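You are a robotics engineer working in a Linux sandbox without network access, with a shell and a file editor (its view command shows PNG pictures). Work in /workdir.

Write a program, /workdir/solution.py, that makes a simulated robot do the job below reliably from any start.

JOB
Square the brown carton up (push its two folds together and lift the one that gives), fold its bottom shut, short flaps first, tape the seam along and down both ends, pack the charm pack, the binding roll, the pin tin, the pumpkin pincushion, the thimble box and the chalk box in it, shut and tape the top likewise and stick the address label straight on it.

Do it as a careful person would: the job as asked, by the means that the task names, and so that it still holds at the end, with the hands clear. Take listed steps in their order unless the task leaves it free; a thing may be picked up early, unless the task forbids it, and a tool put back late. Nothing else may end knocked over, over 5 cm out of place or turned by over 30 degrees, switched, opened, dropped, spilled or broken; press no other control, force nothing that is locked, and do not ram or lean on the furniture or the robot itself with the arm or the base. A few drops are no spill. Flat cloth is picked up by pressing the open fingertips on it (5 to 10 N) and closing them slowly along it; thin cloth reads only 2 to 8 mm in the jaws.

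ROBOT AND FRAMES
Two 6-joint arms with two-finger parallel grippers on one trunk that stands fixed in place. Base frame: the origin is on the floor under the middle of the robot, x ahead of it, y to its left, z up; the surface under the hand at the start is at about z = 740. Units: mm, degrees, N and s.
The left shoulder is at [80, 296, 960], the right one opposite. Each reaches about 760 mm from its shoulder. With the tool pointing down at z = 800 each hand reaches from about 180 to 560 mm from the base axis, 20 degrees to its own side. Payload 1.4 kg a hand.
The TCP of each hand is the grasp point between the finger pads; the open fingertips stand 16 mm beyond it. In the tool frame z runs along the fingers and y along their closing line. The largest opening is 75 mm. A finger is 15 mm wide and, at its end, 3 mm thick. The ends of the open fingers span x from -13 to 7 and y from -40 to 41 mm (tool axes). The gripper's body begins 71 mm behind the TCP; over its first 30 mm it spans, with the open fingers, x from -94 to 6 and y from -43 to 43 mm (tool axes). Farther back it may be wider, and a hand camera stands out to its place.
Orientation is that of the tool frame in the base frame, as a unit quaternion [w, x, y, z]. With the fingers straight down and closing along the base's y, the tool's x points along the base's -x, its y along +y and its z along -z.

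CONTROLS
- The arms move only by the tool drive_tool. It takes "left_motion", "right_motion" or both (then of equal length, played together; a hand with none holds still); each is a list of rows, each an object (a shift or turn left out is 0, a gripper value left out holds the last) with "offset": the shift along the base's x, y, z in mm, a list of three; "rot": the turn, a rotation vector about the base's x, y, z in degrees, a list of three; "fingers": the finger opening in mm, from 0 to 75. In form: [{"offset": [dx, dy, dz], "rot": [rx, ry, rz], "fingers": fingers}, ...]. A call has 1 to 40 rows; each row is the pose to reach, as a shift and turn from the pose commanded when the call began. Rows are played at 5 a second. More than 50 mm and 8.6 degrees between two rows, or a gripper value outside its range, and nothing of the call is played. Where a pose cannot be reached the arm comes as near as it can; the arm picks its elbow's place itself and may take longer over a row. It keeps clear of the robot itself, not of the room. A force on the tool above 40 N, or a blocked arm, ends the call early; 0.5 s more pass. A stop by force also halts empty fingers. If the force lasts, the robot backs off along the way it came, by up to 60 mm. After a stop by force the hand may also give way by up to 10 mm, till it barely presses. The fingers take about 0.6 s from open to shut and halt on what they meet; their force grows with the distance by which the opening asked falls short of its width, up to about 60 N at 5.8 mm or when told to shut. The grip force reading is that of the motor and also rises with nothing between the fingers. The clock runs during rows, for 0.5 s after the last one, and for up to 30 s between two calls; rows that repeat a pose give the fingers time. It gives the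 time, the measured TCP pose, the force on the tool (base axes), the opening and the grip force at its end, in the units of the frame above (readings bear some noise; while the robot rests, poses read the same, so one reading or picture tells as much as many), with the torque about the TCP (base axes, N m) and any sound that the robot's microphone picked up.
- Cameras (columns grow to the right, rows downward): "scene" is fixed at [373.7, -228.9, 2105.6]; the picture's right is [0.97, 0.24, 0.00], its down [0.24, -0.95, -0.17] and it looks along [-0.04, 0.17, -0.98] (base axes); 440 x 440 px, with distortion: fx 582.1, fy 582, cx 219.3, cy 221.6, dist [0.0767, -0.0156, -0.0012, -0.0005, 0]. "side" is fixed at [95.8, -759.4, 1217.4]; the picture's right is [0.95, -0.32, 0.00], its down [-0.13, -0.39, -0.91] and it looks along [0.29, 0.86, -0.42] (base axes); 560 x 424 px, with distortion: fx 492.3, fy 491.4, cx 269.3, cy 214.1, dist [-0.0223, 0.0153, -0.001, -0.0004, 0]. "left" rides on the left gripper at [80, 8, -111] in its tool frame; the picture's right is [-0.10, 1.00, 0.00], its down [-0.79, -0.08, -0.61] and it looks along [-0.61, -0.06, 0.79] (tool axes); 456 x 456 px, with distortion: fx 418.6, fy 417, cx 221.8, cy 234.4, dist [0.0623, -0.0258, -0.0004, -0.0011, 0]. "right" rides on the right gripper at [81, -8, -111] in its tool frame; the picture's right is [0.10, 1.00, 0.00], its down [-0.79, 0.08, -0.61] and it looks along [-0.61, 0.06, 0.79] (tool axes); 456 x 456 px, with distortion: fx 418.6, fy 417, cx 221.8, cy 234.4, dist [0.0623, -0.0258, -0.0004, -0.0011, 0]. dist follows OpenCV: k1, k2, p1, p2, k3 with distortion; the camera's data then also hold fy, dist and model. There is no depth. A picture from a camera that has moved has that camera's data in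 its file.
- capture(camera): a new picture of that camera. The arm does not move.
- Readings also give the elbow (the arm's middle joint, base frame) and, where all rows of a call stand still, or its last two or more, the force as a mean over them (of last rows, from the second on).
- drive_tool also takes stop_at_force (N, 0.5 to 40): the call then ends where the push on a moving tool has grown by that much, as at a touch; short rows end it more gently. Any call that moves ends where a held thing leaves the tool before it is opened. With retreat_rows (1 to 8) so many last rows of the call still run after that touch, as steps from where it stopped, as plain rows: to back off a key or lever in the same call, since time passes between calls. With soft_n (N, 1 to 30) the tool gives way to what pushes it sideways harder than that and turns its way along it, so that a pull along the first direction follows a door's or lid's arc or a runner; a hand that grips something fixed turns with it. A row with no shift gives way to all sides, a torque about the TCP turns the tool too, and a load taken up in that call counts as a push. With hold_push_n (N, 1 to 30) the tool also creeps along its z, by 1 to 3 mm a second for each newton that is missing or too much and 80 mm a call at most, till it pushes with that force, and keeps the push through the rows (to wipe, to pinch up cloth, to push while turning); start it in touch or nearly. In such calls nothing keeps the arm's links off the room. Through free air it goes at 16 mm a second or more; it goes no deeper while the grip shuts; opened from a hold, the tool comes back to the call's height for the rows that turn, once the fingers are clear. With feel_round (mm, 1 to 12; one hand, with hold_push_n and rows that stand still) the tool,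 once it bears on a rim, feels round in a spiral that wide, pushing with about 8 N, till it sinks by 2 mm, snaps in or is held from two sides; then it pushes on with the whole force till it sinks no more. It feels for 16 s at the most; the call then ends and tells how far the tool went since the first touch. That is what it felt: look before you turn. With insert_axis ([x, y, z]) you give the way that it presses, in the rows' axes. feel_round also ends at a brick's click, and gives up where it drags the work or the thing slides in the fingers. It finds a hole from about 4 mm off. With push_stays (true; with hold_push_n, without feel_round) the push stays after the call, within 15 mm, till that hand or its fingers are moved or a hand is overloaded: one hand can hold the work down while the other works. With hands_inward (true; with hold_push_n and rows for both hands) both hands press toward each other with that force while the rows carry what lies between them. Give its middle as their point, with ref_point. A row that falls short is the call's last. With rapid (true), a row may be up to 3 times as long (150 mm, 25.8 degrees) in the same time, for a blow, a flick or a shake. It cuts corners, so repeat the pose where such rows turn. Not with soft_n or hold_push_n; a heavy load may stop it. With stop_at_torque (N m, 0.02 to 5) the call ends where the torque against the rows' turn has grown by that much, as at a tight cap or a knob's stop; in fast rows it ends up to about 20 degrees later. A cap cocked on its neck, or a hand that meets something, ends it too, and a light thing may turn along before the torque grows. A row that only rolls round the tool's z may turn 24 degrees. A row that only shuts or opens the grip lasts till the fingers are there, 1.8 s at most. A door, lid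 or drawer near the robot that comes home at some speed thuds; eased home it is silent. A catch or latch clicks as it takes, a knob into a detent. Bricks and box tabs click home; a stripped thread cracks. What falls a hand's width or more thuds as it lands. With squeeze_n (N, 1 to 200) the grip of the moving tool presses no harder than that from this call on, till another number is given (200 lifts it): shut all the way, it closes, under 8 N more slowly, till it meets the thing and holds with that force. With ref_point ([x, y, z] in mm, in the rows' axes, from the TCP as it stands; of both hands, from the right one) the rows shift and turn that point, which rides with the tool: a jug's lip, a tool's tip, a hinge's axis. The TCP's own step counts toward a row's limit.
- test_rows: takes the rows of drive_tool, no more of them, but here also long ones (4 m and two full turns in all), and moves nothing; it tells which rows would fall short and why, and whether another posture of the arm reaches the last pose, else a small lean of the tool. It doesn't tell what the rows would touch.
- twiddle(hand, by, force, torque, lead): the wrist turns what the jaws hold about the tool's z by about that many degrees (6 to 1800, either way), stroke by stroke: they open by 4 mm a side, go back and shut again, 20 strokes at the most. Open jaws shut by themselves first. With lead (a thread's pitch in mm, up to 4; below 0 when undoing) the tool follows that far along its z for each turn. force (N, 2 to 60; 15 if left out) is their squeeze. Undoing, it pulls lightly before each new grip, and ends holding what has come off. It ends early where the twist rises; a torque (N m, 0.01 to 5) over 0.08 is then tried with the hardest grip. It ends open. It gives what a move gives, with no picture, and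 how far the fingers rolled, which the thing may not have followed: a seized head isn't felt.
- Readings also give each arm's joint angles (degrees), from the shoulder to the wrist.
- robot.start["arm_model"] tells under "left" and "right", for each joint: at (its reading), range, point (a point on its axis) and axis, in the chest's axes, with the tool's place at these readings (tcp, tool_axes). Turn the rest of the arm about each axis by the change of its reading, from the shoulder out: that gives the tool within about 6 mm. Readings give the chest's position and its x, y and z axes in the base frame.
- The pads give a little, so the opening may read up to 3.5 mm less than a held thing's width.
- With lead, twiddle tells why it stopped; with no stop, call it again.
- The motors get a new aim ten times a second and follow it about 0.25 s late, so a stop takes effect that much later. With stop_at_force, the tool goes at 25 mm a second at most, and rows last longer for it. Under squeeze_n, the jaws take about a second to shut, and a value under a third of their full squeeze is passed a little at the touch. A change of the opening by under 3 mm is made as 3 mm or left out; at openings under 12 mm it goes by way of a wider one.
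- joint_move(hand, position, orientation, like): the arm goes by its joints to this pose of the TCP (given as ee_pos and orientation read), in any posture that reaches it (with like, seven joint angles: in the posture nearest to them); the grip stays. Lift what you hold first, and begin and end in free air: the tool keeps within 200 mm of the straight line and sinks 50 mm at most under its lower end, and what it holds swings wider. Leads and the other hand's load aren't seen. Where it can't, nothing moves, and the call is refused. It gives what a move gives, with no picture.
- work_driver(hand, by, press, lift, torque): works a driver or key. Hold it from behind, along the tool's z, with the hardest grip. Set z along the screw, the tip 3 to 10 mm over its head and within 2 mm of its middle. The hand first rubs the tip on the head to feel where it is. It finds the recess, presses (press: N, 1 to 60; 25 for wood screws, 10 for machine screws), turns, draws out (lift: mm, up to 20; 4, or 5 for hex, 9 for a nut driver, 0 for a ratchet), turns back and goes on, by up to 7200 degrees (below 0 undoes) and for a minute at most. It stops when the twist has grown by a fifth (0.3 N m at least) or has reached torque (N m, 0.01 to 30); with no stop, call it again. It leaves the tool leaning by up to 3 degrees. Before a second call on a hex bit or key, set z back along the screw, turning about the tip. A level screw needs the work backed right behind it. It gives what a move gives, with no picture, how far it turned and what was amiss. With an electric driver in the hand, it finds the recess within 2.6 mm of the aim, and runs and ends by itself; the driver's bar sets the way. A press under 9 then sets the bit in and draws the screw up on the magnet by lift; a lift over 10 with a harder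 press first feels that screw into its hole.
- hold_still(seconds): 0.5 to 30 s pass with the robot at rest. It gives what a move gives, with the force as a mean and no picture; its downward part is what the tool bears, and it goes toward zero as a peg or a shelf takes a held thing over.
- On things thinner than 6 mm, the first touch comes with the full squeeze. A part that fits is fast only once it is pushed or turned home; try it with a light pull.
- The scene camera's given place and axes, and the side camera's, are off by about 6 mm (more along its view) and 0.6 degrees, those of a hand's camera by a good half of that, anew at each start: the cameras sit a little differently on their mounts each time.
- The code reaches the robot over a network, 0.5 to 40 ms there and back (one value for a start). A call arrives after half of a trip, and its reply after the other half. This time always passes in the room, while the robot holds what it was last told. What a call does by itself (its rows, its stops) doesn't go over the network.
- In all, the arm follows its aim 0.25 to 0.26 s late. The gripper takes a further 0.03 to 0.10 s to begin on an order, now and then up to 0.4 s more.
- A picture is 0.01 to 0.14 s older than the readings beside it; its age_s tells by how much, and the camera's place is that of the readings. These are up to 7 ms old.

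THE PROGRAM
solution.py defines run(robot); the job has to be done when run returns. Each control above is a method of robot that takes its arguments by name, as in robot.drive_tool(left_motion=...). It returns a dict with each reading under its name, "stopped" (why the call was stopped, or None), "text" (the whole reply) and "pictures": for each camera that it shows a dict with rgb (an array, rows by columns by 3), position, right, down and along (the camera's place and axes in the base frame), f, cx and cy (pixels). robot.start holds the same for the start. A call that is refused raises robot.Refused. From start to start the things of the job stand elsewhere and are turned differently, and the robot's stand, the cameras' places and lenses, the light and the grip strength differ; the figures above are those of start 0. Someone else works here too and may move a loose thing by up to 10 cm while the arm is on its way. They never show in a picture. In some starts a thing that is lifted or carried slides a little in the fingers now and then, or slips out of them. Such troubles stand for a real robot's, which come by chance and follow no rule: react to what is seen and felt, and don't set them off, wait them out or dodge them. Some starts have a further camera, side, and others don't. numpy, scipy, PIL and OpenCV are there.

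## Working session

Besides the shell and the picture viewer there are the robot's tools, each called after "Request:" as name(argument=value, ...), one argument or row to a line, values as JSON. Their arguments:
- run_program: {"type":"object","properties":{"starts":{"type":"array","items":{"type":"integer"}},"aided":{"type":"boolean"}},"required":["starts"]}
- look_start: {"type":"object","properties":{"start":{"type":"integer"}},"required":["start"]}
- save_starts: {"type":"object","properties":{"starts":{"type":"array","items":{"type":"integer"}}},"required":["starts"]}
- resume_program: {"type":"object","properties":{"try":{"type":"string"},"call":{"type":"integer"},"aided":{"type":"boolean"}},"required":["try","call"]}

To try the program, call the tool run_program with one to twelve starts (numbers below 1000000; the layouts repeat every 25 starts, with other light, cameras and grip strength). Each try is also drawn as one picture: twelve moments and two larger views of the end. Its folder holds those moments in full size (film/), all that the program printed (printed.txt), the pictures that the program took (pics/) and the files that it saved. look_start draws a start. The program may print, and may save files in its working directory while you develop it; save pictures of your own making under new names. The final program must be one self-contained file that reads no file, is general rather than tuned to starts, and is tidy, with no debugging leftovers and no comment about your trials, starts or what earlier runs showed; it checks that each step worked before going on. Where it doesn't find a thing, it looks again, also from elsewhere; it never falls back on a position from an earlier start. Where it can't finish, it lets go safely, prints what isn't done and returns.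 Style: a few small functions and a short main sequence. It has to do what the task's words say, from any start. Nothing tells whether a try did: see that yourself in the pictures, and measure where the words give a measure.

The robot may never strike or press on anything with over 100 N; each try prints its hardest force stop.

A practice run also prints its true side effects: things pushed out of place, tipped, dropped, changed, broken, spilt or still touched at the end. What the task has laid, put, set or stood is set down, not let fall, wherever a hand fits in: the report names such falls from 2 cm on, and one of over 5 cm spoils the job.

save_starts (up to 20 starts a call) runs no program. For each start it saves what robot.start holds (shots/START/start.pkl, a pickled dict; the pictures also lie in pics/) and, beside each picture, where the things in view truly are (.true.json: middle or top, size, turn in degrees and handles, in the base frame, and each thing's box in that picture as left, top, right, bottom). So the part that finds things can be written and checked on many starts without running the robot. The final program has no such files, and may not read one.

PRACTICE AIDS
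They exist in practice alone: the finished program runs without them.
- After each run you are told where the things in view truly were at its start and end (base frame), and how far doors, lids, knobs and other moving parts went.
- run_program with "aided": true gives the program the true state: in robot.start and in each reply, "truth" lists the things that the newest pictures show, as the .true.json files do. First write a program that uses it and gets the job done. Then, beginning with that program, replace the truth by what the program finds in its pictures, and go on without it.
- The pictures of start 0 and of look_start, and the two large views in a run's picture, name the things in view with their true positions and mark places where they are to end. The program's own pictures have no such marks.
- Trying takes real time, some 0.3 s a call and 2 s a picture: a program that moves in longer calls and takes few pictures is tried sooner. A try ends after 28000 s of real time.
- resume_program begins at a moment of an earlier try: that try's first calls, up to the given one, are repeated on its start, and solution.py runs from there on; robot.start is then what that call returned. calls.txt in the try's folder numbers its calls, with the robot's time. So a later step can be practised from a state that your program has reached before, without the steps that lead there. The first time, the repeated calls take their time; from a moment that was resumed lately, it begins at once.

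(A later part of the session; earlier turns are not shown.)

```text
truly, at the start (base frame, mm): brown carton middle [398.0, -75.0, 742.0], turned -90.0 degrees; charm pack middle [275.0, 146.0, 752.0], turned 33.0 degrees; brown carton inside top [353.0, -75.0, 813.0], turned -90.0 degrees; binding roll middle [262.0, 243.0, 759.0], turned 66.0 degrees; pin tin middle [462.0, 104.0, 750.0], turned -123.0 degrees; pumpkin pincushion middle [428.0, 255.0, 756.0], turned 57.0 degrees; thimble box middle [598.0, 255.0, 756.0], turned -144.0 degrees; chalk box middle [512.0, 217.0, 750.0], turned 5.0 degrees; address label middle [581.0, 155.0, 815.0], turned -90.0 degrees; brown carton left bottom flap middle [316.0, -45.0, 748.0], turned to 0.0 degrees (shut 90.0, open 0.0); brown carton front bottom flap middle [312.0, -75.0, 742.0], turned to 0.0 degrees (shut 90.0, open 0.0); brown carton left wall middle [398.0, -45.0, 748.0], turned to 2.0 degrees (shut 90.0, open 0.0); brown carton back bottom flap middle [312.0, -215.0, 751.0], turned to 0.0 degrees (shut 90.0, open 0.0); brown carton back wall middle [398.0, -215.0, 751.0], turned to 178.0 degrees (shut 90.0, open 0.0); brown carton left top flap middle [480.0, -45.0, 748.0], turned to 0.0 degrees (shut 90.0, open 0.0); brown carton right bottom flap middle [316.0, -245.0, 744.0], turned to -0.0 degrees (shut 90.0, open 0.0)
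truly, at the end (base frame, mm): brown carton middle [409.0, -210.0, 861.0], turned -56.0 degrees; charm pack middle [275.0, 146.0, 752.0], turned 33.0 degrees; brown carton inside top [469.0, -171.0, 906.0], turned -56.0 degrees; binding roll middle [262.0, 243.0, 759.0], turned 66.0 degrees; pin tin middle [462.0, 104.0, 750.0], turned -123.0 degrees; pumpkin pincushion middle [428.0, 255.0, 756.0], turned 57.0 degrees; thimble box middle [598.0, 255.0, 756.0], turned -144.0 degrees; chalk box middle [512.0, 217.0, 750.0], turned 5.0 degrees; address label middle [581.0, 155.0, 815.0], turned -90.0 degrees; swift arm middle [418.0, -593.0, 748.0], turned 0.0 degrees; red tape gun middle [434.0, -414.0, 769.0], turned 10.0 degrees; brown carton front bottom flap middle [409.0, -210.0, 948.0], turned to 0.1 degrees (shut 90.0, open 0.0); swift arm middle [418.0, -655.0, 748.0], turned 0.0 degrees; brown carton right bottom flap middle [526.0, -257.0, 944.0], turned to -0.0 degrees (shut 90.0, open 0.0); upper swift foot middle [418.0, -720.0, 750.0], turned 0.0 degrees; brown carton front top flap middle [410.0, -210.0, 775.0], turned to 1.2 degrees (shut 90.0, open 0.0)
truly, parts that move: brown carton left bottom flap turns from 90 (shut) to 0 (open) degrees: 0 at the start, 0 to 0.2 on the way, 0.2 at the end; brown carton front bottom flap turns from 90 (shut) to 0 (open) degrees: 0 at the start, 0 to 0.1 on the way, 0.1 at the end; brown carton left wall turns from 90 (shut) to 0 (open) degrees: 2 at the start, 2 to 103.1 on the way, 88.7 at the end; brown carton back bottom flap turns from 90 (shut) to 0 (open) degrees: 0 at the start, -2.8 to 5.6 on the way, 1.3 at the end; brown carton back wall turns from 90 (shut) to 0 (open) degrees: 178 at the start, 45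 to 178 on the way, 91.3 at the end; brown carton left top flap turns from 90 (shut) to 0 (open) degrees: 0 at the start, 0 to 1.9 on the way, 1.4 at the end; brown carton right bottom flap turns from 90 (shut) to 0 (open) degrees: -0 at the start, -0 to -0 on the way, -0 at the end; brown carton right wall turns from 90 (shut) to 0 (open) degrees: 2 at the start, 2 to 135 on the way, 88.7 at the end
Trouble: an arm was stopped
Trouble: the flap is not in the fingers
Not done: fold the bottom shut; tape the bottom; turn the carton over; pack the charm pack; pack the binding roll; pack the pin tin; pack the pumpkin pincushion; pack the thimble box; pack the chalk box; fold the top shut; tape the top; stick the label on

start 121: the program ran to its end; ended at 739 s after 366 calls; force stops 0; side effects: none; picture: runs/094_start121/film.png
truly, at the start (base frame, mm): brown carton middle [451.0, -205.0, 742.0], turned -107.0 degrees; charm pack middle [295.0, -52.0, 752.0], turned 54.0 degrees; brown carton inside top [409.0, -192.0, 813.0], turned -107.0 degrees; binding roll middle [289.0, 79.0, 759.0], turned 39.0 degrees; pin tin middle [317.0, 171.0, 750.0], turned 160.0 degrees; pumpkin pincushion middle [405.0, 79.0, 756.0], turned -69.0 degrees; thimble box middle [513.0, 86.0, 756.0], turned -19.0 degrees; chalk box middle [588.0, -73.0, 750.0], turned -34.0 degrees; address label middle [624.0, 86.0, 815.0], turned -115.0 degrees; brown carton left bottom flap middle [381.0, -152.0, 748.0], turned to 0.0 degrees (shut 90.0, open 0.0); brown carton front bottom flap middle [369.0, -180.0, 742.0], turned to 0.0 degrees (shut 90.0, open 0.0); brown carton back bottom flap middle [328.0, -313.0, 751.0], turned to 0.0 degrees (shut 90.0,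 open 0.0); brown carton left wall middle [460.0, -176.0, 748.0], turned to 2.0 degrees (shut 90.0, open 0.0); brown carton right bottom flap middle [323.0, -343.0, 744.0], turned to -0.0 degrees (shut 90.0, open 0.0); brown carton back wall middle [410.0, -339.0, 751.0], turned to 178.0 degrees (shut 90.0, open 0.0); brown carton left top flap middle [539.0, -200.0, 748.0], turned to 0.0 degrees (shut 90.0, open 0.0)
truly, at the end (base frame, mm): brown carton middle [385.0, -234.0, 861.0], turned -61.0 degrees; charm pack middle [295.0, -52.0, 752.0], turned 54.0 degrees; brown carton inside top [447.0, -199.0, 906.0], turned -61.0 degrees; binding roll middle [289.0, 79.0, 759.0], turned 39.0 degrees; pin tin middle [317.0, 171.0, 750.0], turned 160.0 degrees; pumpkin pincushion middle [405.0, 79.0, 756.0], turned -69.0 degrees; thimble box middle [513.0, 86.0, 756.0], turned -19.0 degrees; chalk box middle [410.0, 157.0, 750.0], turned -89.0 degrees; address label middle [624.0, 86.0, 815.0], turned -115.0 degrees; brown carton front bottom flap middle [407.0, -222.0, 937.0], turned to 44.8 degrees (shut 90.0, open 0.0); red tape gun middle [455.0, -535.0, 769.0], turned -2.0 degrees; brown carton right bottom flap middle [480.0, -257.0, 911.0], turned to 86.3 degrees (shut 90.0, open 0.0); brown carton right wall middle [498.0, -288.0, 861.0], turned to 89.5 degrees (shut 90.0, open 0.0); brown carton front top flap middle [385.0, -234.0, 775.0], turned to 0.7 degrees (shut 90.0, open 0.0); swift arm middle [418.0, -693.0, 748.0], turned 0.0 degrees; brown carton right top flap middle [498.0, -288.0, 779.0], turned to -0.0 degrees (shut 90.0, open 0.0)
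truly, parts that move: brown carton left bottom flap turns from 90 (shut) to 0 (open) degrees: 0 at the start, -0.1 to 127.4 on the way, 86.6 at the end; brown carton front bottom flap turns from 90 (shut) to 0 (open) degrees: 0 at the start, -1.4 to 78 on the way, 44.8 at the end; brown carton back bottom flap turns from 90 (shut) to 0 (open) degrees: 0 at the start, -0.5 to 79.6 on the way, 41.6 at the end; brown carton left wall turns from 90 (shut) to 0 (open) degrees: 2 at the start, 2 to 104.3 on the way, 89.5 at the end; brown carton right bottom flap turns from 90 (shut) to 0 (open) degrees: -0 at the start, -0.1 to 142.3 on the way, 86.3 at the end; brown carton back wall turns from 90 (shut) to 0 (open) degrees: 178 at the start, 45 to 178 on the way, 90.5 at the end; brown carton left top flap turns from 90 (shut) to 0 (open) degrees: 0 at the start, 0 to 1.4 on the way, 1.3 at the end; brown carton back top flap turns from 90 (shut) to 0 (open) degrees: 0 at the start, 0 to 0 on the way, 0 at the end
Trouble: the left hand cannot get to [ 402. -115.  975.]
Trouble: the left hand cannot get to [ 402. -115.  975.]
Not done: tape the bottom; turn the carton over; pack the charm pack; pack the binding roll; pack the pin tin; pack the pumpkin pincushion; pack the thimble box; pack the chalk box; fold the top shut; tape the top; stick the label on

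start 123: the program ran to its end; ended at 1051 s after 554 calls; force stops 0; side effects: none; picture: runs/094_start123/film.png
truly, at the start (base frame, mm): brown carton middle [427.0, -111.0, 742.0], turned -86.0 degrees; charm pack middle [390.0, 44.0, 752.0], turned 77.0 degrees; brown carton inside top [383.0, -115.0, 813.0], turned -86.0 degrees; binding roll middle [288.0, 202.0, 759.0], turned 51.0 degrees; pin tin middle [397.0, 133.0, 750.0], turned 104.0 degrees; pumpkin pincushion middle [510.0, 176.0, 756.0], turned -98.0 degrees; thimble box middle [507.0, 258.0, 756.0], turned 38.0 degrees; chalk box middle [244.0, -28.0, 750.0], turned -90.0 degrees; address label middle [586.0, 187.0, 815.0], turned -89.0 degrees; brown carton left bottom flap middle [343.0, -88.0, 748.0], turned to 0.0 degrees (shut 90.0, open 0.0); brown carton front bottom flap middle [341.0, -118.0, 742.0], turned to 0.0 degrees (shut 90.0, open 0.0); brown carton back bottom flap middle [352.0, -257.0, 751.0], turned to 0.0 degrees (shut 90.0, open 0.0); brown carton left wall middle [425.0, -81.0, 748.0], turned to 2.0 degrees (shut 90.0, open 0.0); brown carton right bottom flap middle [358.0, -287.0, 744.0], turned to -0.0 degrees (shut 90.0, open 0.0); brown carton back wall middle [438.0, -251.0, 751.0], turned to 178.0 degrees (shut 90.0, open 0.0); brown carton right wall middle [440.0, -281.0, 744.0], turned to 2.0 degrees (shut 90.0, open 0.0)
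truly, at the end (base frame, mm): brown carton middle [450.0, -205.0, 861.0], turned -53.0 degrees; charm pack middle [446.0, 224.0, 752.0], turned -13.0 degrees; brown carton inside top [508.0, -161.0, 906.0], turned -53.0 degrees; binding roll middle [288.0, 202.0, 759.0], turned 51.0 degrees; pin tin middle [397.0, 133.0, 750.0], turned 104.0 degrees; pumpkin pincushion middle [510.0, 176.0, 756.0], turned -98.0 degrees; thimble box middle [507.0, 258.0, 756.0], turned 38.0 degrees; chalk box middle [367.0, 225.0, 750.0], turned -20.0 degrees; address label middle [586.0, 187.0, 815.0], turned -89.0 degrees; red tape gun middle [409.0, -437.0, 769.0], turned 10.0 degrees; swift arm middle [418.0, -593.0, 748.0], turned 0.0 degrees; swift arm middle [418.0, -655.0, 748.0], turned 0.0 degrees; upper swift foot middle [418.0, -720.0, 750.0], turned 0.0 degrees; brown carton front bottom flap middle [479.0, -183.0, 912.0], turned to 90.2 degrees (shut 90.0, open 0.0); brown carton front top flap middle [450.0, -204.0, 775.0], turned to 0.1 degrees (shut 90.0, open 0.0); brown carton right bottom flap middle [548.0, -214.0, 908.0], turned to 89.9 degrees (shut 90.0, open 0.0)
truly, parts that move: brown carton left bottom flap turns from 90 (shut) to 0 (open) degrees: 0 at the start, -0.6 to 131.6 on the way, 89.9 at the end; brown carton front bottom flap turns from 90 (shut) to 0 (open) degrees: 0 at the start, -0.6 to 90.3 on the way, 90.2 at the end; brown carton back bottom flap turns from 90 (shut) to 0 (open) degrees: 0 at the start, -4 to 90.3 on the way, 90.3 at the end; brown carton left wall turns from 90 (shut) to 0 (open) degrees: 2 at the start, 2 to 103.1 on the way, 89.9 at the end; brown carton right bottom flap turns from 90 (shut) to 0 (open) degrees: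 -0 at the start, -0 to 124.9 on the way, 89.9 at the end; brown carton back wall turns from 90 (shut) to 0 (open) degrees: 178 at the start, 45 to 178 on the way, 90.1 at the end; brown carton right wall turns from 90 (shut) to 0 (open) degrees: 2 at the start, 2 to 135 on the way, 89.9 at the end; brown carton back top flap turns from 90 (shut) to 0 (open) degrees: 0 at the start, 0 to 1.5 on the way, 1.5 at the end
Trouble: the carton has not rolled over
Trouble: the carton has not rolled over
Not done: turn the carton over; pack the charm pack; pack the binding roll; pack the pin tin; pack the pumpkin pincushion; pack the thimble box; pack the chalk box; fold the top shut; tape the top; stick the label on

start 124: the program ran to its end; ended at 1936 s after 951 calls; force stops 0; side effects: none; picture: runs/094_start124/film.png
truly, at the start (base frame, mm): brown carton middle [375.0, -35.0, 742.0], turned -70.0 degrees; charm pack middle [530.0, 193.0, 752.0], turned 83.0 degrees; brown carton inside top [333.0, -50.0, 813.0], turned -70.0 degrees; binding roll middle [445.0, 200.0, 759.0], turned 106.0 degrees; pin tin middle [361.0, 306.0, 750.0], turned 142.0 degrees; pumpkin pincushion middle [363.0, 141.0, 756.0], turned -92.0 degrees; thimble box middle [610.0, 60.0, 756.0], turned -49.0 degrees; chalk box middle [599.0, 281.0, 750.0], turned -105.0 degrees; address label middle [681.0, 193.0, 815.0], turned -86.0 degrees; brown carton left bottom flap middle [287.0, -35.0, 748.0], turned to 0.0 degrees (shut 90.0, open 0.0); brown carton front bottom flap middle [294.0, -64.0, 742.0], turned to 0.0 degrees (shut 90.0, open 0.0); brown carton left wall middle [365.0, -6.0, 748.0], turned to 2.0 degrees (shut 90.0, open 0.0); brown carton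 back bottom flap middle [342.0, -196.0, 751.0], turned to 0.0 degrees (shut 90.0, open 0.0); brown carton back wall middle [423.0, -166.0, 751.0], turned to 178.0 degrees (shut 90.0, open 0.0); brown carton left top flap middle [442.0, 22.0, 748.0], turned to 0.0 degrees (shut 90.0, open 0.0); brown carton front top flap middle [456.0, -5.0, 742.0], turned to 0.0 degrees (shut 90.0, open 0.0)
truly, at the end (base frame, mm): brown carton middle [505.0, -145.0, 792.0], turned -52.0 degrees; address label middle [398.0, -180.0, 845.0], turned -142.0 degrees; swift arm middle [468.0, -543.0, 748.0], turned 0.0 degrees; brown carton back wall middle [391.0, -233.0, 792.0], turned to 90.2 degrees (shut 90.0, open 0.0); red tape gun middle [469.0, -391.0, 769.0], turned 16.0 degrees; brown carton back top flap middle [419.0, -211.0, 843.0], turned to 90.2 degrees (shut 90.0, open 0.0); swift arm middle [468.0, -605.0, 748.0], turned 0.0 degrees; brown carton right top flap middle [488.0, -241.0, 839.0], turned to 89.9 degrees (shut 90.0, open 0.0); upper swift foot middle [468.0, -670.0, 750.0], turned 0.0 degrees; brown carton left top flap middle [407.0, -137.0, 839.0], turned to 89.9 degrees (shut 90.0, open 0.0); brown carton front top flap middle [476.0, -167.0, 843.0], turned to 90.2 degrees (shut 90.0, open 0.0); brown carton left wall middle [386.0, -108.0, 792.0], turned to 89.8 degrees (shut 90.0, open 0.0)
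truly, parts that move: brown carton left bottom flap turns from 90 (shut) to 0 (open) degrees: 0 at the start, -0.5 to 133.7 on the way, 89.8 at the end; brown carton front bottom flap turns from 90 (shut) to 0 (open) degrees: 0 at the start, -1.3 to 90.4 on the way, 90 at the end; brown carton left wall turns from 90 (shut) to 0 (open) degrees: 2 at the start, 2 to 103.5 on the way, 89.8 at the end; brown carton back bottom flap turns from 90 (shut) to 0 (open) degrees: 0 at the start, -0.6 to 90.3 on the way, 90 at the end; brown carton back wall turns from 90 (shut) to 0 (open) degrees: 178 at the start, 45 to 178 on the way, 90.2 at the end; brown carton left top flap turns from 90 (shut) to 0 (open) degrees: 0 at the start, -1.1 to 123.6 on the way, 89.9 at the end; brown carton front top flap turns from 90 (shut) to 0 (open) degrees: 0 at the start, -0.8 to 90.3 on the way, 90.2 at the end; brown carton back top flap turns from 90 (shut) to 0 (open) degrees: 0 at the start, -0.6 to 90.3 on the way, 90.2 at the end
The job is done.
```

```bash
cd /workdir; ./sm
```

```text
== 094_start112/ 00:00 481 878.0 s Not done: square the carton up; fold the
  63 open_flat  #276: the carton does not open
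  287 open_flat  #470: the carton does not open
== 094_start113/ 00:00 333 595.7 s Not done: fold the bottom shut; tape the
  246 fold_short_flap 1 #274: something is in a hand's way
  293 fold_short_flap 1 #293: the flap is not in the fingers
== 094_start114/ 00:00 587 1233.0 s Not done: pack the charm pack; pack the 
  502 pack charm #525: an arm was stopped
  539 pack charm #549: an arm was stopped
== 094_start115/ 00:00 446 942.7 s Not done: turn the carton over; pack the
  371 lay_down  #389: the carton has not rolled over
  406 lay_down  #424: the carton has not rolled over
== 094_start116/ 00:00 508 1036.0 s Not done: turn the carton over; pack the
  415 lay_down  #433: the carton has not rolled over
  450 lay_down  #468: the carton has not rolled over
== 094_start117/ 00:00 535 1042.6 s Not done: turn the carton over; pack the
  442 lay_down  #460: the carton has not rolled over
  477 lay_down  #495: the carton has not rolled over
== 094_start118/ 00:00 551 1153.6 s Not done: turn the carton over; pack the
  60 open_flat  #113: an arm was stopped
  481 lay_down  #500: the carton has not rolled over
  513 lay_down  #533: the carton has not rolled over
== 094_start119/ 00:00 500 1051.7 s Not done: turn the carton over; pack the
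  407 lay_down  #425: the carton has not rolled over
  442 lay_down  #460: the carton has not rolled over
== 094_start120/ 00:00 212 398.5 s Not done: fold the bottom shut; tape the
  130 stand_up  #136: an arm was stopped
  163 stand_up  #169: the flap is not in the fingers
== 094_start121/ 00:00 366 739.3 s Not done: tape the bottom; turn the cart
  315 tape  #315: the left hand cannot get to [402. -115. 975.]
  329 tape  #329: the left hand cannot get to [402. -115. 975.]
== 094_start123/ 00:00 554 1050.8 s Not done: turn the carton over; pack the
  467 lay_down  #486: the carton has not rolled over
  499 lay_down  #518: the carton has not rolled over
== 094_start124/ 00:00 951 1936.1 s The job is done.
```

```bash
cd /workdir && wc -l src/*.py && cat src/base.py src/plan.py
```

```text
   341 src/base.py
   444 src/carton.py
    67 src/dev.py
    52 src/dev0.py
   276 src/goods.py
    79 src/main.py
   208 src/plan.py
   248 src/sight.py
   157 src/tape.py
   235 src/things.py
  2107 total
import contextlib
import dataclasses
import functools
import itertools
import math
import re

import cv2
import numpy as np
from scipy.spatial.distance import cdist
from scipy.spatial.transform import Rotation

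TABLE = 740.0
X, Y, Z = np.eye(3)
FINGERTIPS = 16 * Z  # in tool axes
SIDE = {"left": 1.0, "right": -1.0}
OTHER = {"left": "right", "right": "left"}
LIMITS = np.array([[-148, 173], [-88, 118], [20, 175], [-88, 88], [2, 178], [-118, 118]], float)
SAG = np.array([0, 0.055, 0.07, 0.3, 0.9, 0])  # degrees for each N m at a joint
PLAY = 0.1  # degrees of slack either way in the first joint
FRICTION = np.array([0.3, 0.7, 0.7, 0.07, 0.03, 0.03])  # N m
STIFFNESS = np.radians([80, 80, 80, 10, 10, 10])  # N m for each degree that a motor trails its aim


class Failed(Exception):
    """A step could not be done."""


class NoRoom(Failed):
    """A thing was left where it is, for want of room."""


def check(condition, trouble):
    if not condition:
        raise Failed(trouble)


# ---------------------------------------------------------------- geometry

def vec(*a):
    return np.array(a, float)


def norm(v):
    return float(np.linalg.norm(v))


def unit(v):
    return np.asarray(v, float) / norm(v)


def wrap(deg, period=360.0):
    return (deg + period / 2) % period - period / 2


def cos(deg):
    return np.cos(np.radians(deg))


def sin(deg):
    return np.sin(np.radians(deg))


def heading(v):
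    return math.degrees(math.atan2(v[1], v[0]))


def rotmat(v):
    return cv2.Rodrigues(np.radians(np.asarray(v, float)))[0]


def rotvec(R):
    return np.degrees(Rotation.from_matrix(R).as_rotvec())


class Pose:
    """A place and an orientation; pose * pose chains them and pose * points moves points."""

    def __init__(self, p=(0, 0, 0), R=None):
        self.p = np.array(p, float)
        self.R = np.eye(3) if R is None else R

    def __mul__(self, other):
        if isinstance(other, Pose):
            return Pose(self.p + self.R @ other.p, self.R @ other.R)
        return np.asarray(other, float) @ self.R.T + self.p

    def __add__(self, shift):
        return Pose(self.p + shift, self.R)

    def inv(self):
        return Pose(-self.R.T @ self.p, self.R.T)

    def toward(self, other, share):
        return Pose(self.p + share * (other.p - self.p), rotmat(share * rotvec(other.R @ self.R.T)) @ self.R)

    def gap(self, other):
        """Millimetres and degrees to another pose."""
        return norm(other.p - self.p), norm(rotvec(other.R @ self.R.T))


def axes(along, camera_side):
    """Tool axes with the fingers along one direction and the camera toward another."""
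    z = unit(along)
    x = unit(camera_side - z * np.dot(camera_side, z))
    return np.column_stack([x, np.cross(z, x), z])


DOWN = axes(-Z, -X)


# ---------------------------------------------------------------- arm model

def shoulder(hand):
    return vec(60, 300 * SIDE[hand], 960)


def joints(hand, pose):
    """Joint angles for a pose, and by how many degrees they keep inside their ranges."""
    s, R = SIDE[hand], pose.R
    w = pose.p - 166.3 * R[:, 2] - 44.0 * R[:, 0] - shoulder(hand)
    az = math.atan2(w[1], w[0])
    c, n = math.cos(az), math.sin(az)
    A = np.array([[c, n, 0], [-n, c, 0], [0, 0, 1]]) @ R
    yaw = math.asin(max(-1.0, min(1.0, A[1, 2])))
    pitch = math.atan2(-A[2, 2], A[0, 2])
    roll = math.atan2(A[1, 0], A[1, 1])
    r = math.hypot(w[0], w[1]) - 20 - 74 * math.cos(pitch)
    h = w[2] + 74 * math.sin(pitch)
    reach = math.hypot(r, h)
    d = min(max(reach, 20.0), 516.0)
    lift = math.atan2(r, h) - math.acos((264 ** 2 + d * d - 252.24 ** 2) / (528 * d))
    elbow = math.pi - math.acos((264 ** 2 + 252.24 ** 2 - d * d) / (528 * 252.24)) + 0.24017
    q = np.degrees([-s * az, lift, elbow, pitch + math.pi / 2 - lift - elbow,
                    math.pi / 2 + s * yaw, -s * roll])
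    return q, min((q - LIMITS[:, 0]).min(), (LIMITS[:, 1] - q).min(), 515 - reach)


def forward(hand, q):
    """The tool's pose at these joint angles, and each joint's point and axis."""
    s = SIDE[hand]
    links = ((shoulder(hand), -s * Z, q[0]), (20 * X, Y, q[1]), (264 * Z, Y, q[2] - 90),
             (vec(245, 0, 60), Y, q[3]), (74 * X, s * Z, q[4] - 90), (0 * X, -s * X, q[5]))
    p, R, points, hinges = np.zeros(3), np.eye(3), [], []
    for shift, axis, angle in links:
        p = p + R @ shift
        points.append(p)
        hinges.append(R @ axis)
        R = R @ rotmat(axis * angle)
    tool = Pose(p + R @ vec(166.3, 0, -44), R @ np.column_stack([-Z, Y, X]))
    return tool, np.array(points), np.array(hinges)


def sag(hand, q):
    """How far each joint gives under the arm's own weight."""
    tool, P, A = forward(hand, q)
    centres = np.array([(P[1] + P[2]) / 2, (P[2] + P[3]) / 2, P[4], P[4] + 20 * tool.R[:, 2], P[4] + 80 * tool.R[:, 2]])
    weights = vec(1.3, 0.9, 0.45, 0.35, 0.6) * 9.81e-3
    moments = np.array([weights[max(j - 1, 0):] @ (centres[max(j - 1, 0):] - P[j]) for j in range(6)])
    return SAG * (moments[:, 0] * A[:, 1] - moments[:, 1] * A[:, 0])


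def subdivide(hands, a, b):
    """Even steps between two sets of joint angles, each short enough for one row."""
    count, haste = 0.5, 2
    while haste > 1:
        count = math.ceil(count * haste)
        steps = np.linspace(a, b, count + 1)
        ways = [[forward(hand, q[k])[0] for q in steps] for k, hand in enumerate(hands)]
        haste = np.max([p.gap(q) / vec(44, 7.6) for way in ways for p, q in zip(way, way[1:])])
    return steps[1:]


class Arm:
    """One arm, with the errors between what its motors read and where it truly is."""

    def __init__(self, name):
        self.name = name
        self.motors = np.zeros(6)
        self.errors = np.zeros(15)  # joint offsets, base shift, camera shift, camera turn
        self.push = np.zeros(3)  # the force that the tool is to exert
        self.point = FINGERTIPS  # where on the tool it does so
        self.carried = None  # the name of what it carries, and the grasp
        self.load = (0.0, np.zeros(3))  # the weight carried, and where on the tool
        self.held = np.zeros((0, 4))  # balls that fill what is carried, in tool axes
        self.idle = True  # whether it may be sent out of the other arm's way
        self.astray = False  # whether a stop has left its aim known only roughly

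    def true(self, q):
        return forward(self.name, q + self.errors[:6] + sag(self.name, q))[0] + self.errors[6:9]

    def angles(self, pose):
        q = joints(self.name, pose + -self.errors[6:9])[0] - self.errors[:6]
        return q - sag(self.name, q)

    def command(self, pose, push):
        """The motor angles to aim at for the soft arm to stand at a pose while it pushes, short of aiming into the robot's body."""
        q = self.angles(pose)
        tool, P, A = forward(self.name, q)
        moments = np.cross(tool * self.point - P, push) + np.cross(tool * self.load[1] - P, Z * self.load[0])
        torques = (moments * A).sum(1) / 1000
        for share in (1, 0.9, 0.8, 0.7, 0.6, 0.5):
            aim = np.clip(q + share * (torques / STIFFNESS + torques * SAG), *LIMITS.T)
            if not push.any() or off_body(self, aim) > -2:
                break
        return aim

    def give(self, way):
        """The millimetres that the working point yields to a newton in a direction."""
        tool, P, A = forward(self.name, self.angles(self.goal))
        return (np.cross(A, tool * self.point - P) @ way) ** 2 @ np.radians(1 / STIFFNESS) / 1000

    @property
    def lag(self):
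        return self.goal * self.point - self.pose * self.point

    def margin(self, pose):
        q, room = joints(self.name, pose + -self.errors[6:9])
        q = q - self.errors[:6]
        return min(room, (q - LIMITS[:, 0]).min(), (LIMITS[:, 1] - q).min(), (q[2] - 35) / 2)

    def update(self, reply):
        w, x, y, z = reply[self.name + "_orientation"]
        self.read = Pose(reply[self.name + "_ee_pos"], Rotation.from_quat([x, y, z, w]).as_matrix())
        q = joints(self.name, self.read)[0]
        self.motors = vec(np.clip(self.motors[0], q[0] - PLAY, q[0] + PLAY), *q[1:])
        self.force = np.array(reply[self.name + "_wrist_force"])
        self.width = reply[self.name + "_gripper_width"]

    @property
    def q(self):
        """The joint angles, less what the joints give under the tool's push."""
        torques = STIFFNESS * (joints(self.name, self.aim)[0] - self.motors)
        return self.motors - SAG * (torques - np.clip(torques, -FRICTION, FRICTION))

    @property
    def pose(self):
        return self.true(self.q)


class Rig:
    """The robot, driven in true poses."""

    def __init__(self, robot):
        self.robot = robot
        self.left, self.right = Arm("left"), Arm("right")
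        self.arms = {"left": self.left, "right": self.right}
        self.errors = np.zeros(6)  # shift and turn of the scene camera
        self.things = {}  # the blocks that each known thing fills
        self.frames = {}  # where each was last seen
        self.homes = {}  # and where it was first picked up
        self.carton = None
        self.spot = None  # the frame on the table in which the carton is worked on
        self.table = None  # a map of the table
        self.note(robot.start)
        for arm in self.arms.values():
            arm.aim = arm.read
            arm.goal = arm.pose

    def blocks(self, *but):
        return [b for name, blocks in self.things.items() if name not in but for b in blocks]

    def note(self, reply):
        self.reply = reply
        for arm in self.arms.values():
            arm.update(reply)

    def play(self, tracks, fingers=None, **options):
        """Plays a list of (pose, push) for each hand, easing in and out."""
        arms = [self.arms[name] for name in tracks]
        stations = [[joints(arm.name, arm.aim)[0]] + [arm.command(*row) for row in tracks[arm.name]] for arm in arms]
        stations = np.array(stations).swapaxes(0, 1)
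        for arm in arms:
            arm.idle = False
        steps = [stations[0]] + [q for a, b in zip(stations, stations[1:]) for q in subdivide(list(tracks), a, b)]
        for first in range(0, len(steps) - 1, 38):
            q = np.pad(steps[first:first + 39], ((1, 2), (0, 0), (0, 0)), "edge")
            aims = [[forward(name, a)[0] for a in (q[:-2, k] + q[1:-1, k] + q[2:, k]) / 3] for k, name in enumerate(tracks)]
            for arm, poses in zip(arms, aims):
                rows = [{"offset": (a.p - arm.aim.p).tolist(), "rot": rotvec(a.R @ arm.aim.R.T).tolist()} for a in poses]
                if fingers and arm.name in fingers:
                    rows[0]["fingers"] = float(fingers[arm.name])
                options[arm.name + "_motion"] = rows
            self.note(self.robot.drive_tool(**options))
            short = re.search(r"as far as the arm can: rows? (\d+)", self.reply["text"])
            if self.reply["stopped"]:
                self.break_off({arm: arm.read for arm in self.arms.values()})
            if short:
                self.break_off({arm: [arm.aim, *poses][int(short[1]) - 1] for arm, poses in zip(arms, aims)})
            for arm, poses in zip(arms, aims):
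                arm.aim, (arm.goal, arm.push) = poses[-1], tracks[arm.name][-1]

    def break_off(self, aims):
        """Notes where a call that ended early has left the arms aimed."""
        for arm, aim in aims.items():
            arm.aim, arm.astray = aim, True
            arm.goal, arm.push = arm.pose, np.zeros(3)
        raise Failed("an arm was stopped")

    def settle(self, arm):
        """Tells an arm in free air its aim outright, so that rows count from a known pose again."""
        x, y, z, w = Rotation.from_matrix(arm.aim.R).as_quat()
        with contextlib.suppress(self.robot.Refused):
            self.note(self.robot.joint_move(hand=arm.name, position=arm.aim.p.tolist(), orientation=[w, x, y, z]))
            arm.astray = False

    def move(self, speed=150, spin=36, fingers=None, push=None, rest=0, **goals):
        """Moves the hands in straight lines through their waypoints, in step; a new push builds up on the first leg."""
        ways = {name: goals.pop(name) for name in SIDE if name in goals}
        ways = {name: [self.arms[name].goal] + (w if isinstance(w, list) else [w]) for name, w in ways.items()}
        pushes = {name: (self.arms[name].push, (push or {}).get(name, np.zeros(3))) for name in ways}
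        tracks = {name: [] for name in ways}
        for k in range(1, max(map(len, ways.values()))):
            legs = {name: (w[min(k - 1, len(w) - 1)], w[min(k, len(w) - 1)]) for name, w in ways.items()}
            far, angle = np.max([a.gap(b) for a, b in legs.values()], axis=0)
            change = max(norm(b - a) for a, b in pushes.values()) if k == 1 else 0
            rows = max(1, math.ceil(5 * max(far / speed, angle / spin) + change / 4 - 0.01))
            for name, (a, b) in legs.items():
                old, new = pushes[name]
                tracks[name] += [(a.toward(b, s), new if k > 1 else old + s * (new - old)) for s in np.arange(1, rows + 1) / rows]
        self.play({name: t + t[-1:] * rest for name, t in tracks.items()}, fingers, **goals)

    def lead(self, hand, poses, ways=None, near=4):
        """Leads a hand through poses against a spring, pushing each way as hard as it takes."""
        arm = self.arms[hand]
        force = norm(arm.push)
        for pose, way in zip(poses, ways or itertools.repeat(-Z)):
            for _ in range(6):
                self.move(speed=60, push={hand: force * way}, **{hand: pose})
                lag = arm.lag @ way
                force = np.clip(force + 1.5 * lag / (arm.give(way) + 0.3), 0, 14)
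                if abs(lag) < near:
                    break
            check(lag < 14, "something is in a hand's way")

    def wait(self, seconds):
        self.note(self.robot.hold_still(seconds=seconds))

    def grip(self, rows=2, squeeze=None, **widths):
        options = {} if squeeze is None else {"squeeze_n": squeeze}
        self.play({name: [(self.arms[name].goal, self.arms[name].push)] * rows for name in widths}, widths, **options)


# ---------------------------------------------------------------- keeping clear

CUBE = np.array(list(itertools.product((-1, 1), repeat=3)))


class Block:
    """A box-shaped obstacle."""

    def __init__(self, pose, size):
        self.pose, self.half = pose, np.asarray(size, float) / 2

    @property
    def corners(self):
        return self.pose * (CUBE * self.half)


def upright(p, yaw=0.0):
    return Pose(p, rotmat(yaw * Z))


def tip(p, R):
    """The tool pose with these axes whose fingertips are at p."""
    return Pose(p - 16 * R[:, 2], R)


def attitudes(hand, p, leans=(10, 22, 34, 46, 58, 68), turns=range(-90, 91, 30), rolls=range(-100, 101, 25)):
    """Tool axes to choose from at a point: leaning away from the shoulder, turned to either side, and rolled."""
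    out = heading(p - shoulder(hand))
    return [rotmat((out + t) * Z) @ rotmat(-a * Y) @ rotmat((r - t) * Z) @ DOWN for a in leans for t in turns for r in rolls]


def sticks(R, normal):
    """Whether fingertips with these axes meet a face with their pads; the rest of a finger is slippery."""
    x, y, z = normal @ R
    return abs(x) < -0.9 * z and abs(y) < sin(55)


@functools.cache
def gripper_balls(width):
    """Balls (x, y, z, radius) that fill the gripper in tool axes, the fingertips first."""
    finger = ((16, 2, (-5, 4)), (0, 4.5, (-19, -8, 2)), (-18, 7.5, (-32, -16, -1)), (-34, 10, (-52, -28, -4)), (-52, 12, (-84, -58, -32, -6)))
    balls = [(x, s * (width / 2 + r), z, r) for z, r, xs in finger for x in xs for s in (1, -1)]
    balls += [(x, y, -68, 13) for x in (-82, -57, -32, -7) for y in (-31, 0, 31)]
    balls += [(-44, 0, z, 31) for z in (-95, -120, -145, -170)]
    return np.array(balls + [(x, 0, -117, 8) for x in (0, 20, 40, 60)] + [(88, 0, -113, 22)], float)


def lowest(pose, width):
    """The height of the gripper's lowest point."""
    balls = gripper_balls(round(width))
    return ((pose * balls[:, :3])[:, 2] - balls[:, 3]).min()


def arm_balls(arm, pose, width):
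    """Balls that fill the gripper, the wrist and the arm, and last what it holds."""
    s, q = SIDE[arm.name], joints(arm.name, pose)[0]
    out = vec(cos(q[0]), -s * sin(q[0]), 0)
    pitch = q[1:4].sum() - 90
    ahead, above = out * cos(pitch) - Z * sin(pitch), out * sin(pitch) + Z * cos(pitch)
    wrist = pose * vec(-44, 0, -166.3)
    root = shoulder(arm.name) + 20 * out
    elbow = root + 264 * (out * sin(q[1]) + Z * cos(q[1]))
    shares = np.array([[0], [0.2], [0.4], [0.6], [0.8]])
    links = np.vstack([wrist + 40 * above, wrist + 80 * above, wrist - 37 * ahead,
                       (wrist - 74 * ahead) * (1 - shares) + elbow * shares, elbow * (1 - shares) + root * shares])
    balls = gripper_balls(round(width))
    return (np.vstack([pose * balls[:, :3], links, pose * arm.held[:, :3]]),
            np.concatenate([balls[:, 3], [38] * 8, [72], [38] * 4, arm.held[:, 3]]))


def distances(points, blocks):
    """Signed distance from each point to the nearest block."""
    p, R, half = (np.array(a) for a in zip(*((b.pose.p, b.pose.R, b.half) for b in blocks)))
    d = np.abs((points - p[:, None]) @ R) - half[:, None]
    return (np.linalg.norm(np.maximum(d, 0), axis=2) + np.minimum(d.max(2), 0)).min(0)


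def lining(blocks):
    """Balls (x, y, z, radius) that line the sides of some lying blocks."""
    balls = []
    for block in blocks:
        radius = max(10, block.half.min())
        xs, ys = (np.linspace(-1, 1, 1 + math.ceil(half / radius)) for half in block.half[:2])
        centres = block.pose * ([(x, y, 0) for x in xs for y in ys if 1 in (abs(x), abs(y))] * (block.half - radius))
        balls.append(np.insert(centres, 3, radius, 1))
    return np.vstack(balls)


def apart(blocks, others):
    """The gap between two sets of blocks."""
    balls = lining(blocks)
    return (distances(balls[:, :3], others) - balls[:, 3]).min()


def between(one, other):
    """The gap between two sets of balls."""
    return (cdist(one[0], other[0]) - one[1][:, None] - other[1]).min()


BODY = [Block(Pose(p), size) for p, size in (((55, 300, 930), (115, 115, 140)), ((55, -300, 930), (115, 115, 140)),
                                             ((40, 0, 845), (260, 860, 80)), ((-55, 0, 1300), (80, 80, 900)))]


def off_body(arm, q):
    """The gap between the robot's body and a hand or its wrist at these motor angles."""
    points, radii = arm_balls(arm, forward(arm.name, q)[0], arm.width)
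    return (distances(points[:56], BODY) - radii[:56]).min()


def gap(arm, pose, width, blocks, touched=(), other=None):
    """The millimetres that an arm keeps from everything; its fingertips may meet the table and what is touched."""
    points, radii = balls = arm_balls(arm, pose, width)
    gaps = [(points[10:, 2] - radii[10:]).min() + 8 - TABLE]
    if (distances(points[:56], BODY) - radii[:56]).min() < 45:
        gaps.append(off_body(arm, arm.angles(pose)))
    if blocks:
        gaps.append((distances(points, blocks) - radii).min())
    if touched:
        gaps.append((distances(points[16:], touched) - radii[16:]).min())
    if other:
        gaps.append(between(balls, other) - 10)
    return min(gaps)


def room(arm, pose, *surroundings):
    """The least that a pose leaves to spare, in degrees of a joint or in millimetres."""
    margin = arm.margin(pose)
    return margin - 50 if margin < 0 else min(margin, gap(arm, pose, *surroundings))


def route(hand, start, end, spare):
    """Joint angles that lead from start to end and keep clear, grown as a tree from either end."""
    ends = [(q, spare(q) - 2) for q in (start, end)]

    def free(a, b):
        steps = np.linspace(a, b, 2 + int(np.abs(b - a).max() / 2))
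        return all(spare(q) >= min(20, *(least + norm(q - e) / 2 for e, least in ends)) for q in steps[::-1])

    if free(start, end):
        return [start, end]
    trees, rng = ([[start]], [[end]]), np.random.default_rng(0)
    for k in range(3000):
        mine, theirs = trees[k % 2], trees[1 - k % 2]
        way = mine[int(len(mine) * rng.random() ** 2)]
        q = np.clip(way[-1] + rng.normal(0, 1, 6) * rng.uniform(5, 30), LIMITS[:, 0] + 8, LIMITS[:, 1] - 8)
        if k % 4 < 2:
            q = joints(hand, forward(hand, way[-1])[0] + (rng.normal(0, 0.6, 3) + Z) * rng.uniform(10, 70))[0].clip(*LIMITS.T)
        if free(way[-1], q):
            mine.append(way + [q])
            near = min(theirs, key=lambda w: norm(w[-1] - q))
            if free(q, near[-1]):
                return (mine[-1] + near[::-1])[::-1 if k % 2 else 1]
    raise Failed("no free way for the arm")


def partner(g, hand):
    """The balls of the other arm, unless it can make way."""
    other = g.arms[OTHER[hand]]
    return None if other.idle else arm_balls(other, other.pose, other.width)


def travel(g, hand, goal, width=None):
    """Takes a hand to a pose, clear of everything, and sets its fingers."""
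    arm, other, blocks = g.arms[hand], g.arms[OTHER[hand]], g.blocks()
    start, end = arm.angles(arm.goal), arm.angles(goal)
    if width is not None and width < arm.width - 5:
        g.grip(**{hand: width})
    arm.idle, balls = False, arm_balls(other, other.pose, other.width)
    if other.idle and min(between(arm_balls(arm, arm.true(q), 75), balls) for q in np.linspace(start, end, 12)) < 50:
        park(g, other.name)
        balls = arm_balls(other, other.pose, other.width)

    def spare(q):
        pose = forward(hand, q)[0]
        sound = norm(joints(hand, pose)[0] - q) < 1 and norm((pose * vec(-44, 0, -166) - shoulder(hand))[:2]) > 70
        return gap(arm, arm.true(q), max(arm.width, width or 0), blocks, (), balls) if sound else -np.inf

    if arm.margin(goal) < -5 or spare(end) < -5:
        raise Failed(f"the {hand} hand cannot get to {np.round(goal.p)}")
    g.play({hand: [(arm.true(q), 0 * Z) for q in route(hand, start, end, spare)[1:]]}, None if width is None else {hand: width})
    if arm.astray:
        g.settle(arm)


def best(options, rate):
    """The option whose worst rating is highest, and that rating; rate yields an option's ratings one by one."""
    winner, record = None, -np.inf
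    for option in options:
        worst = np.inf
        for rating in rate(option):
            worst = min(worst, rating)
            if worst <= record:
                break
        else:
            winner, record = option, worst
    return winner, record


PARK = {hand: Pose((230, 480 * s, 990), rotmat(30 * s * Z) @ DOWN) for hand, s in SIDE.items()}


def park(g, *hands):
    for hand in hands or SIDE:
        if g.arms[hand].goal.gap(PARK[hand])[0] > 20:
            travel(g, hand, PARK[hand])
        g.arms[hand].idle = True
```

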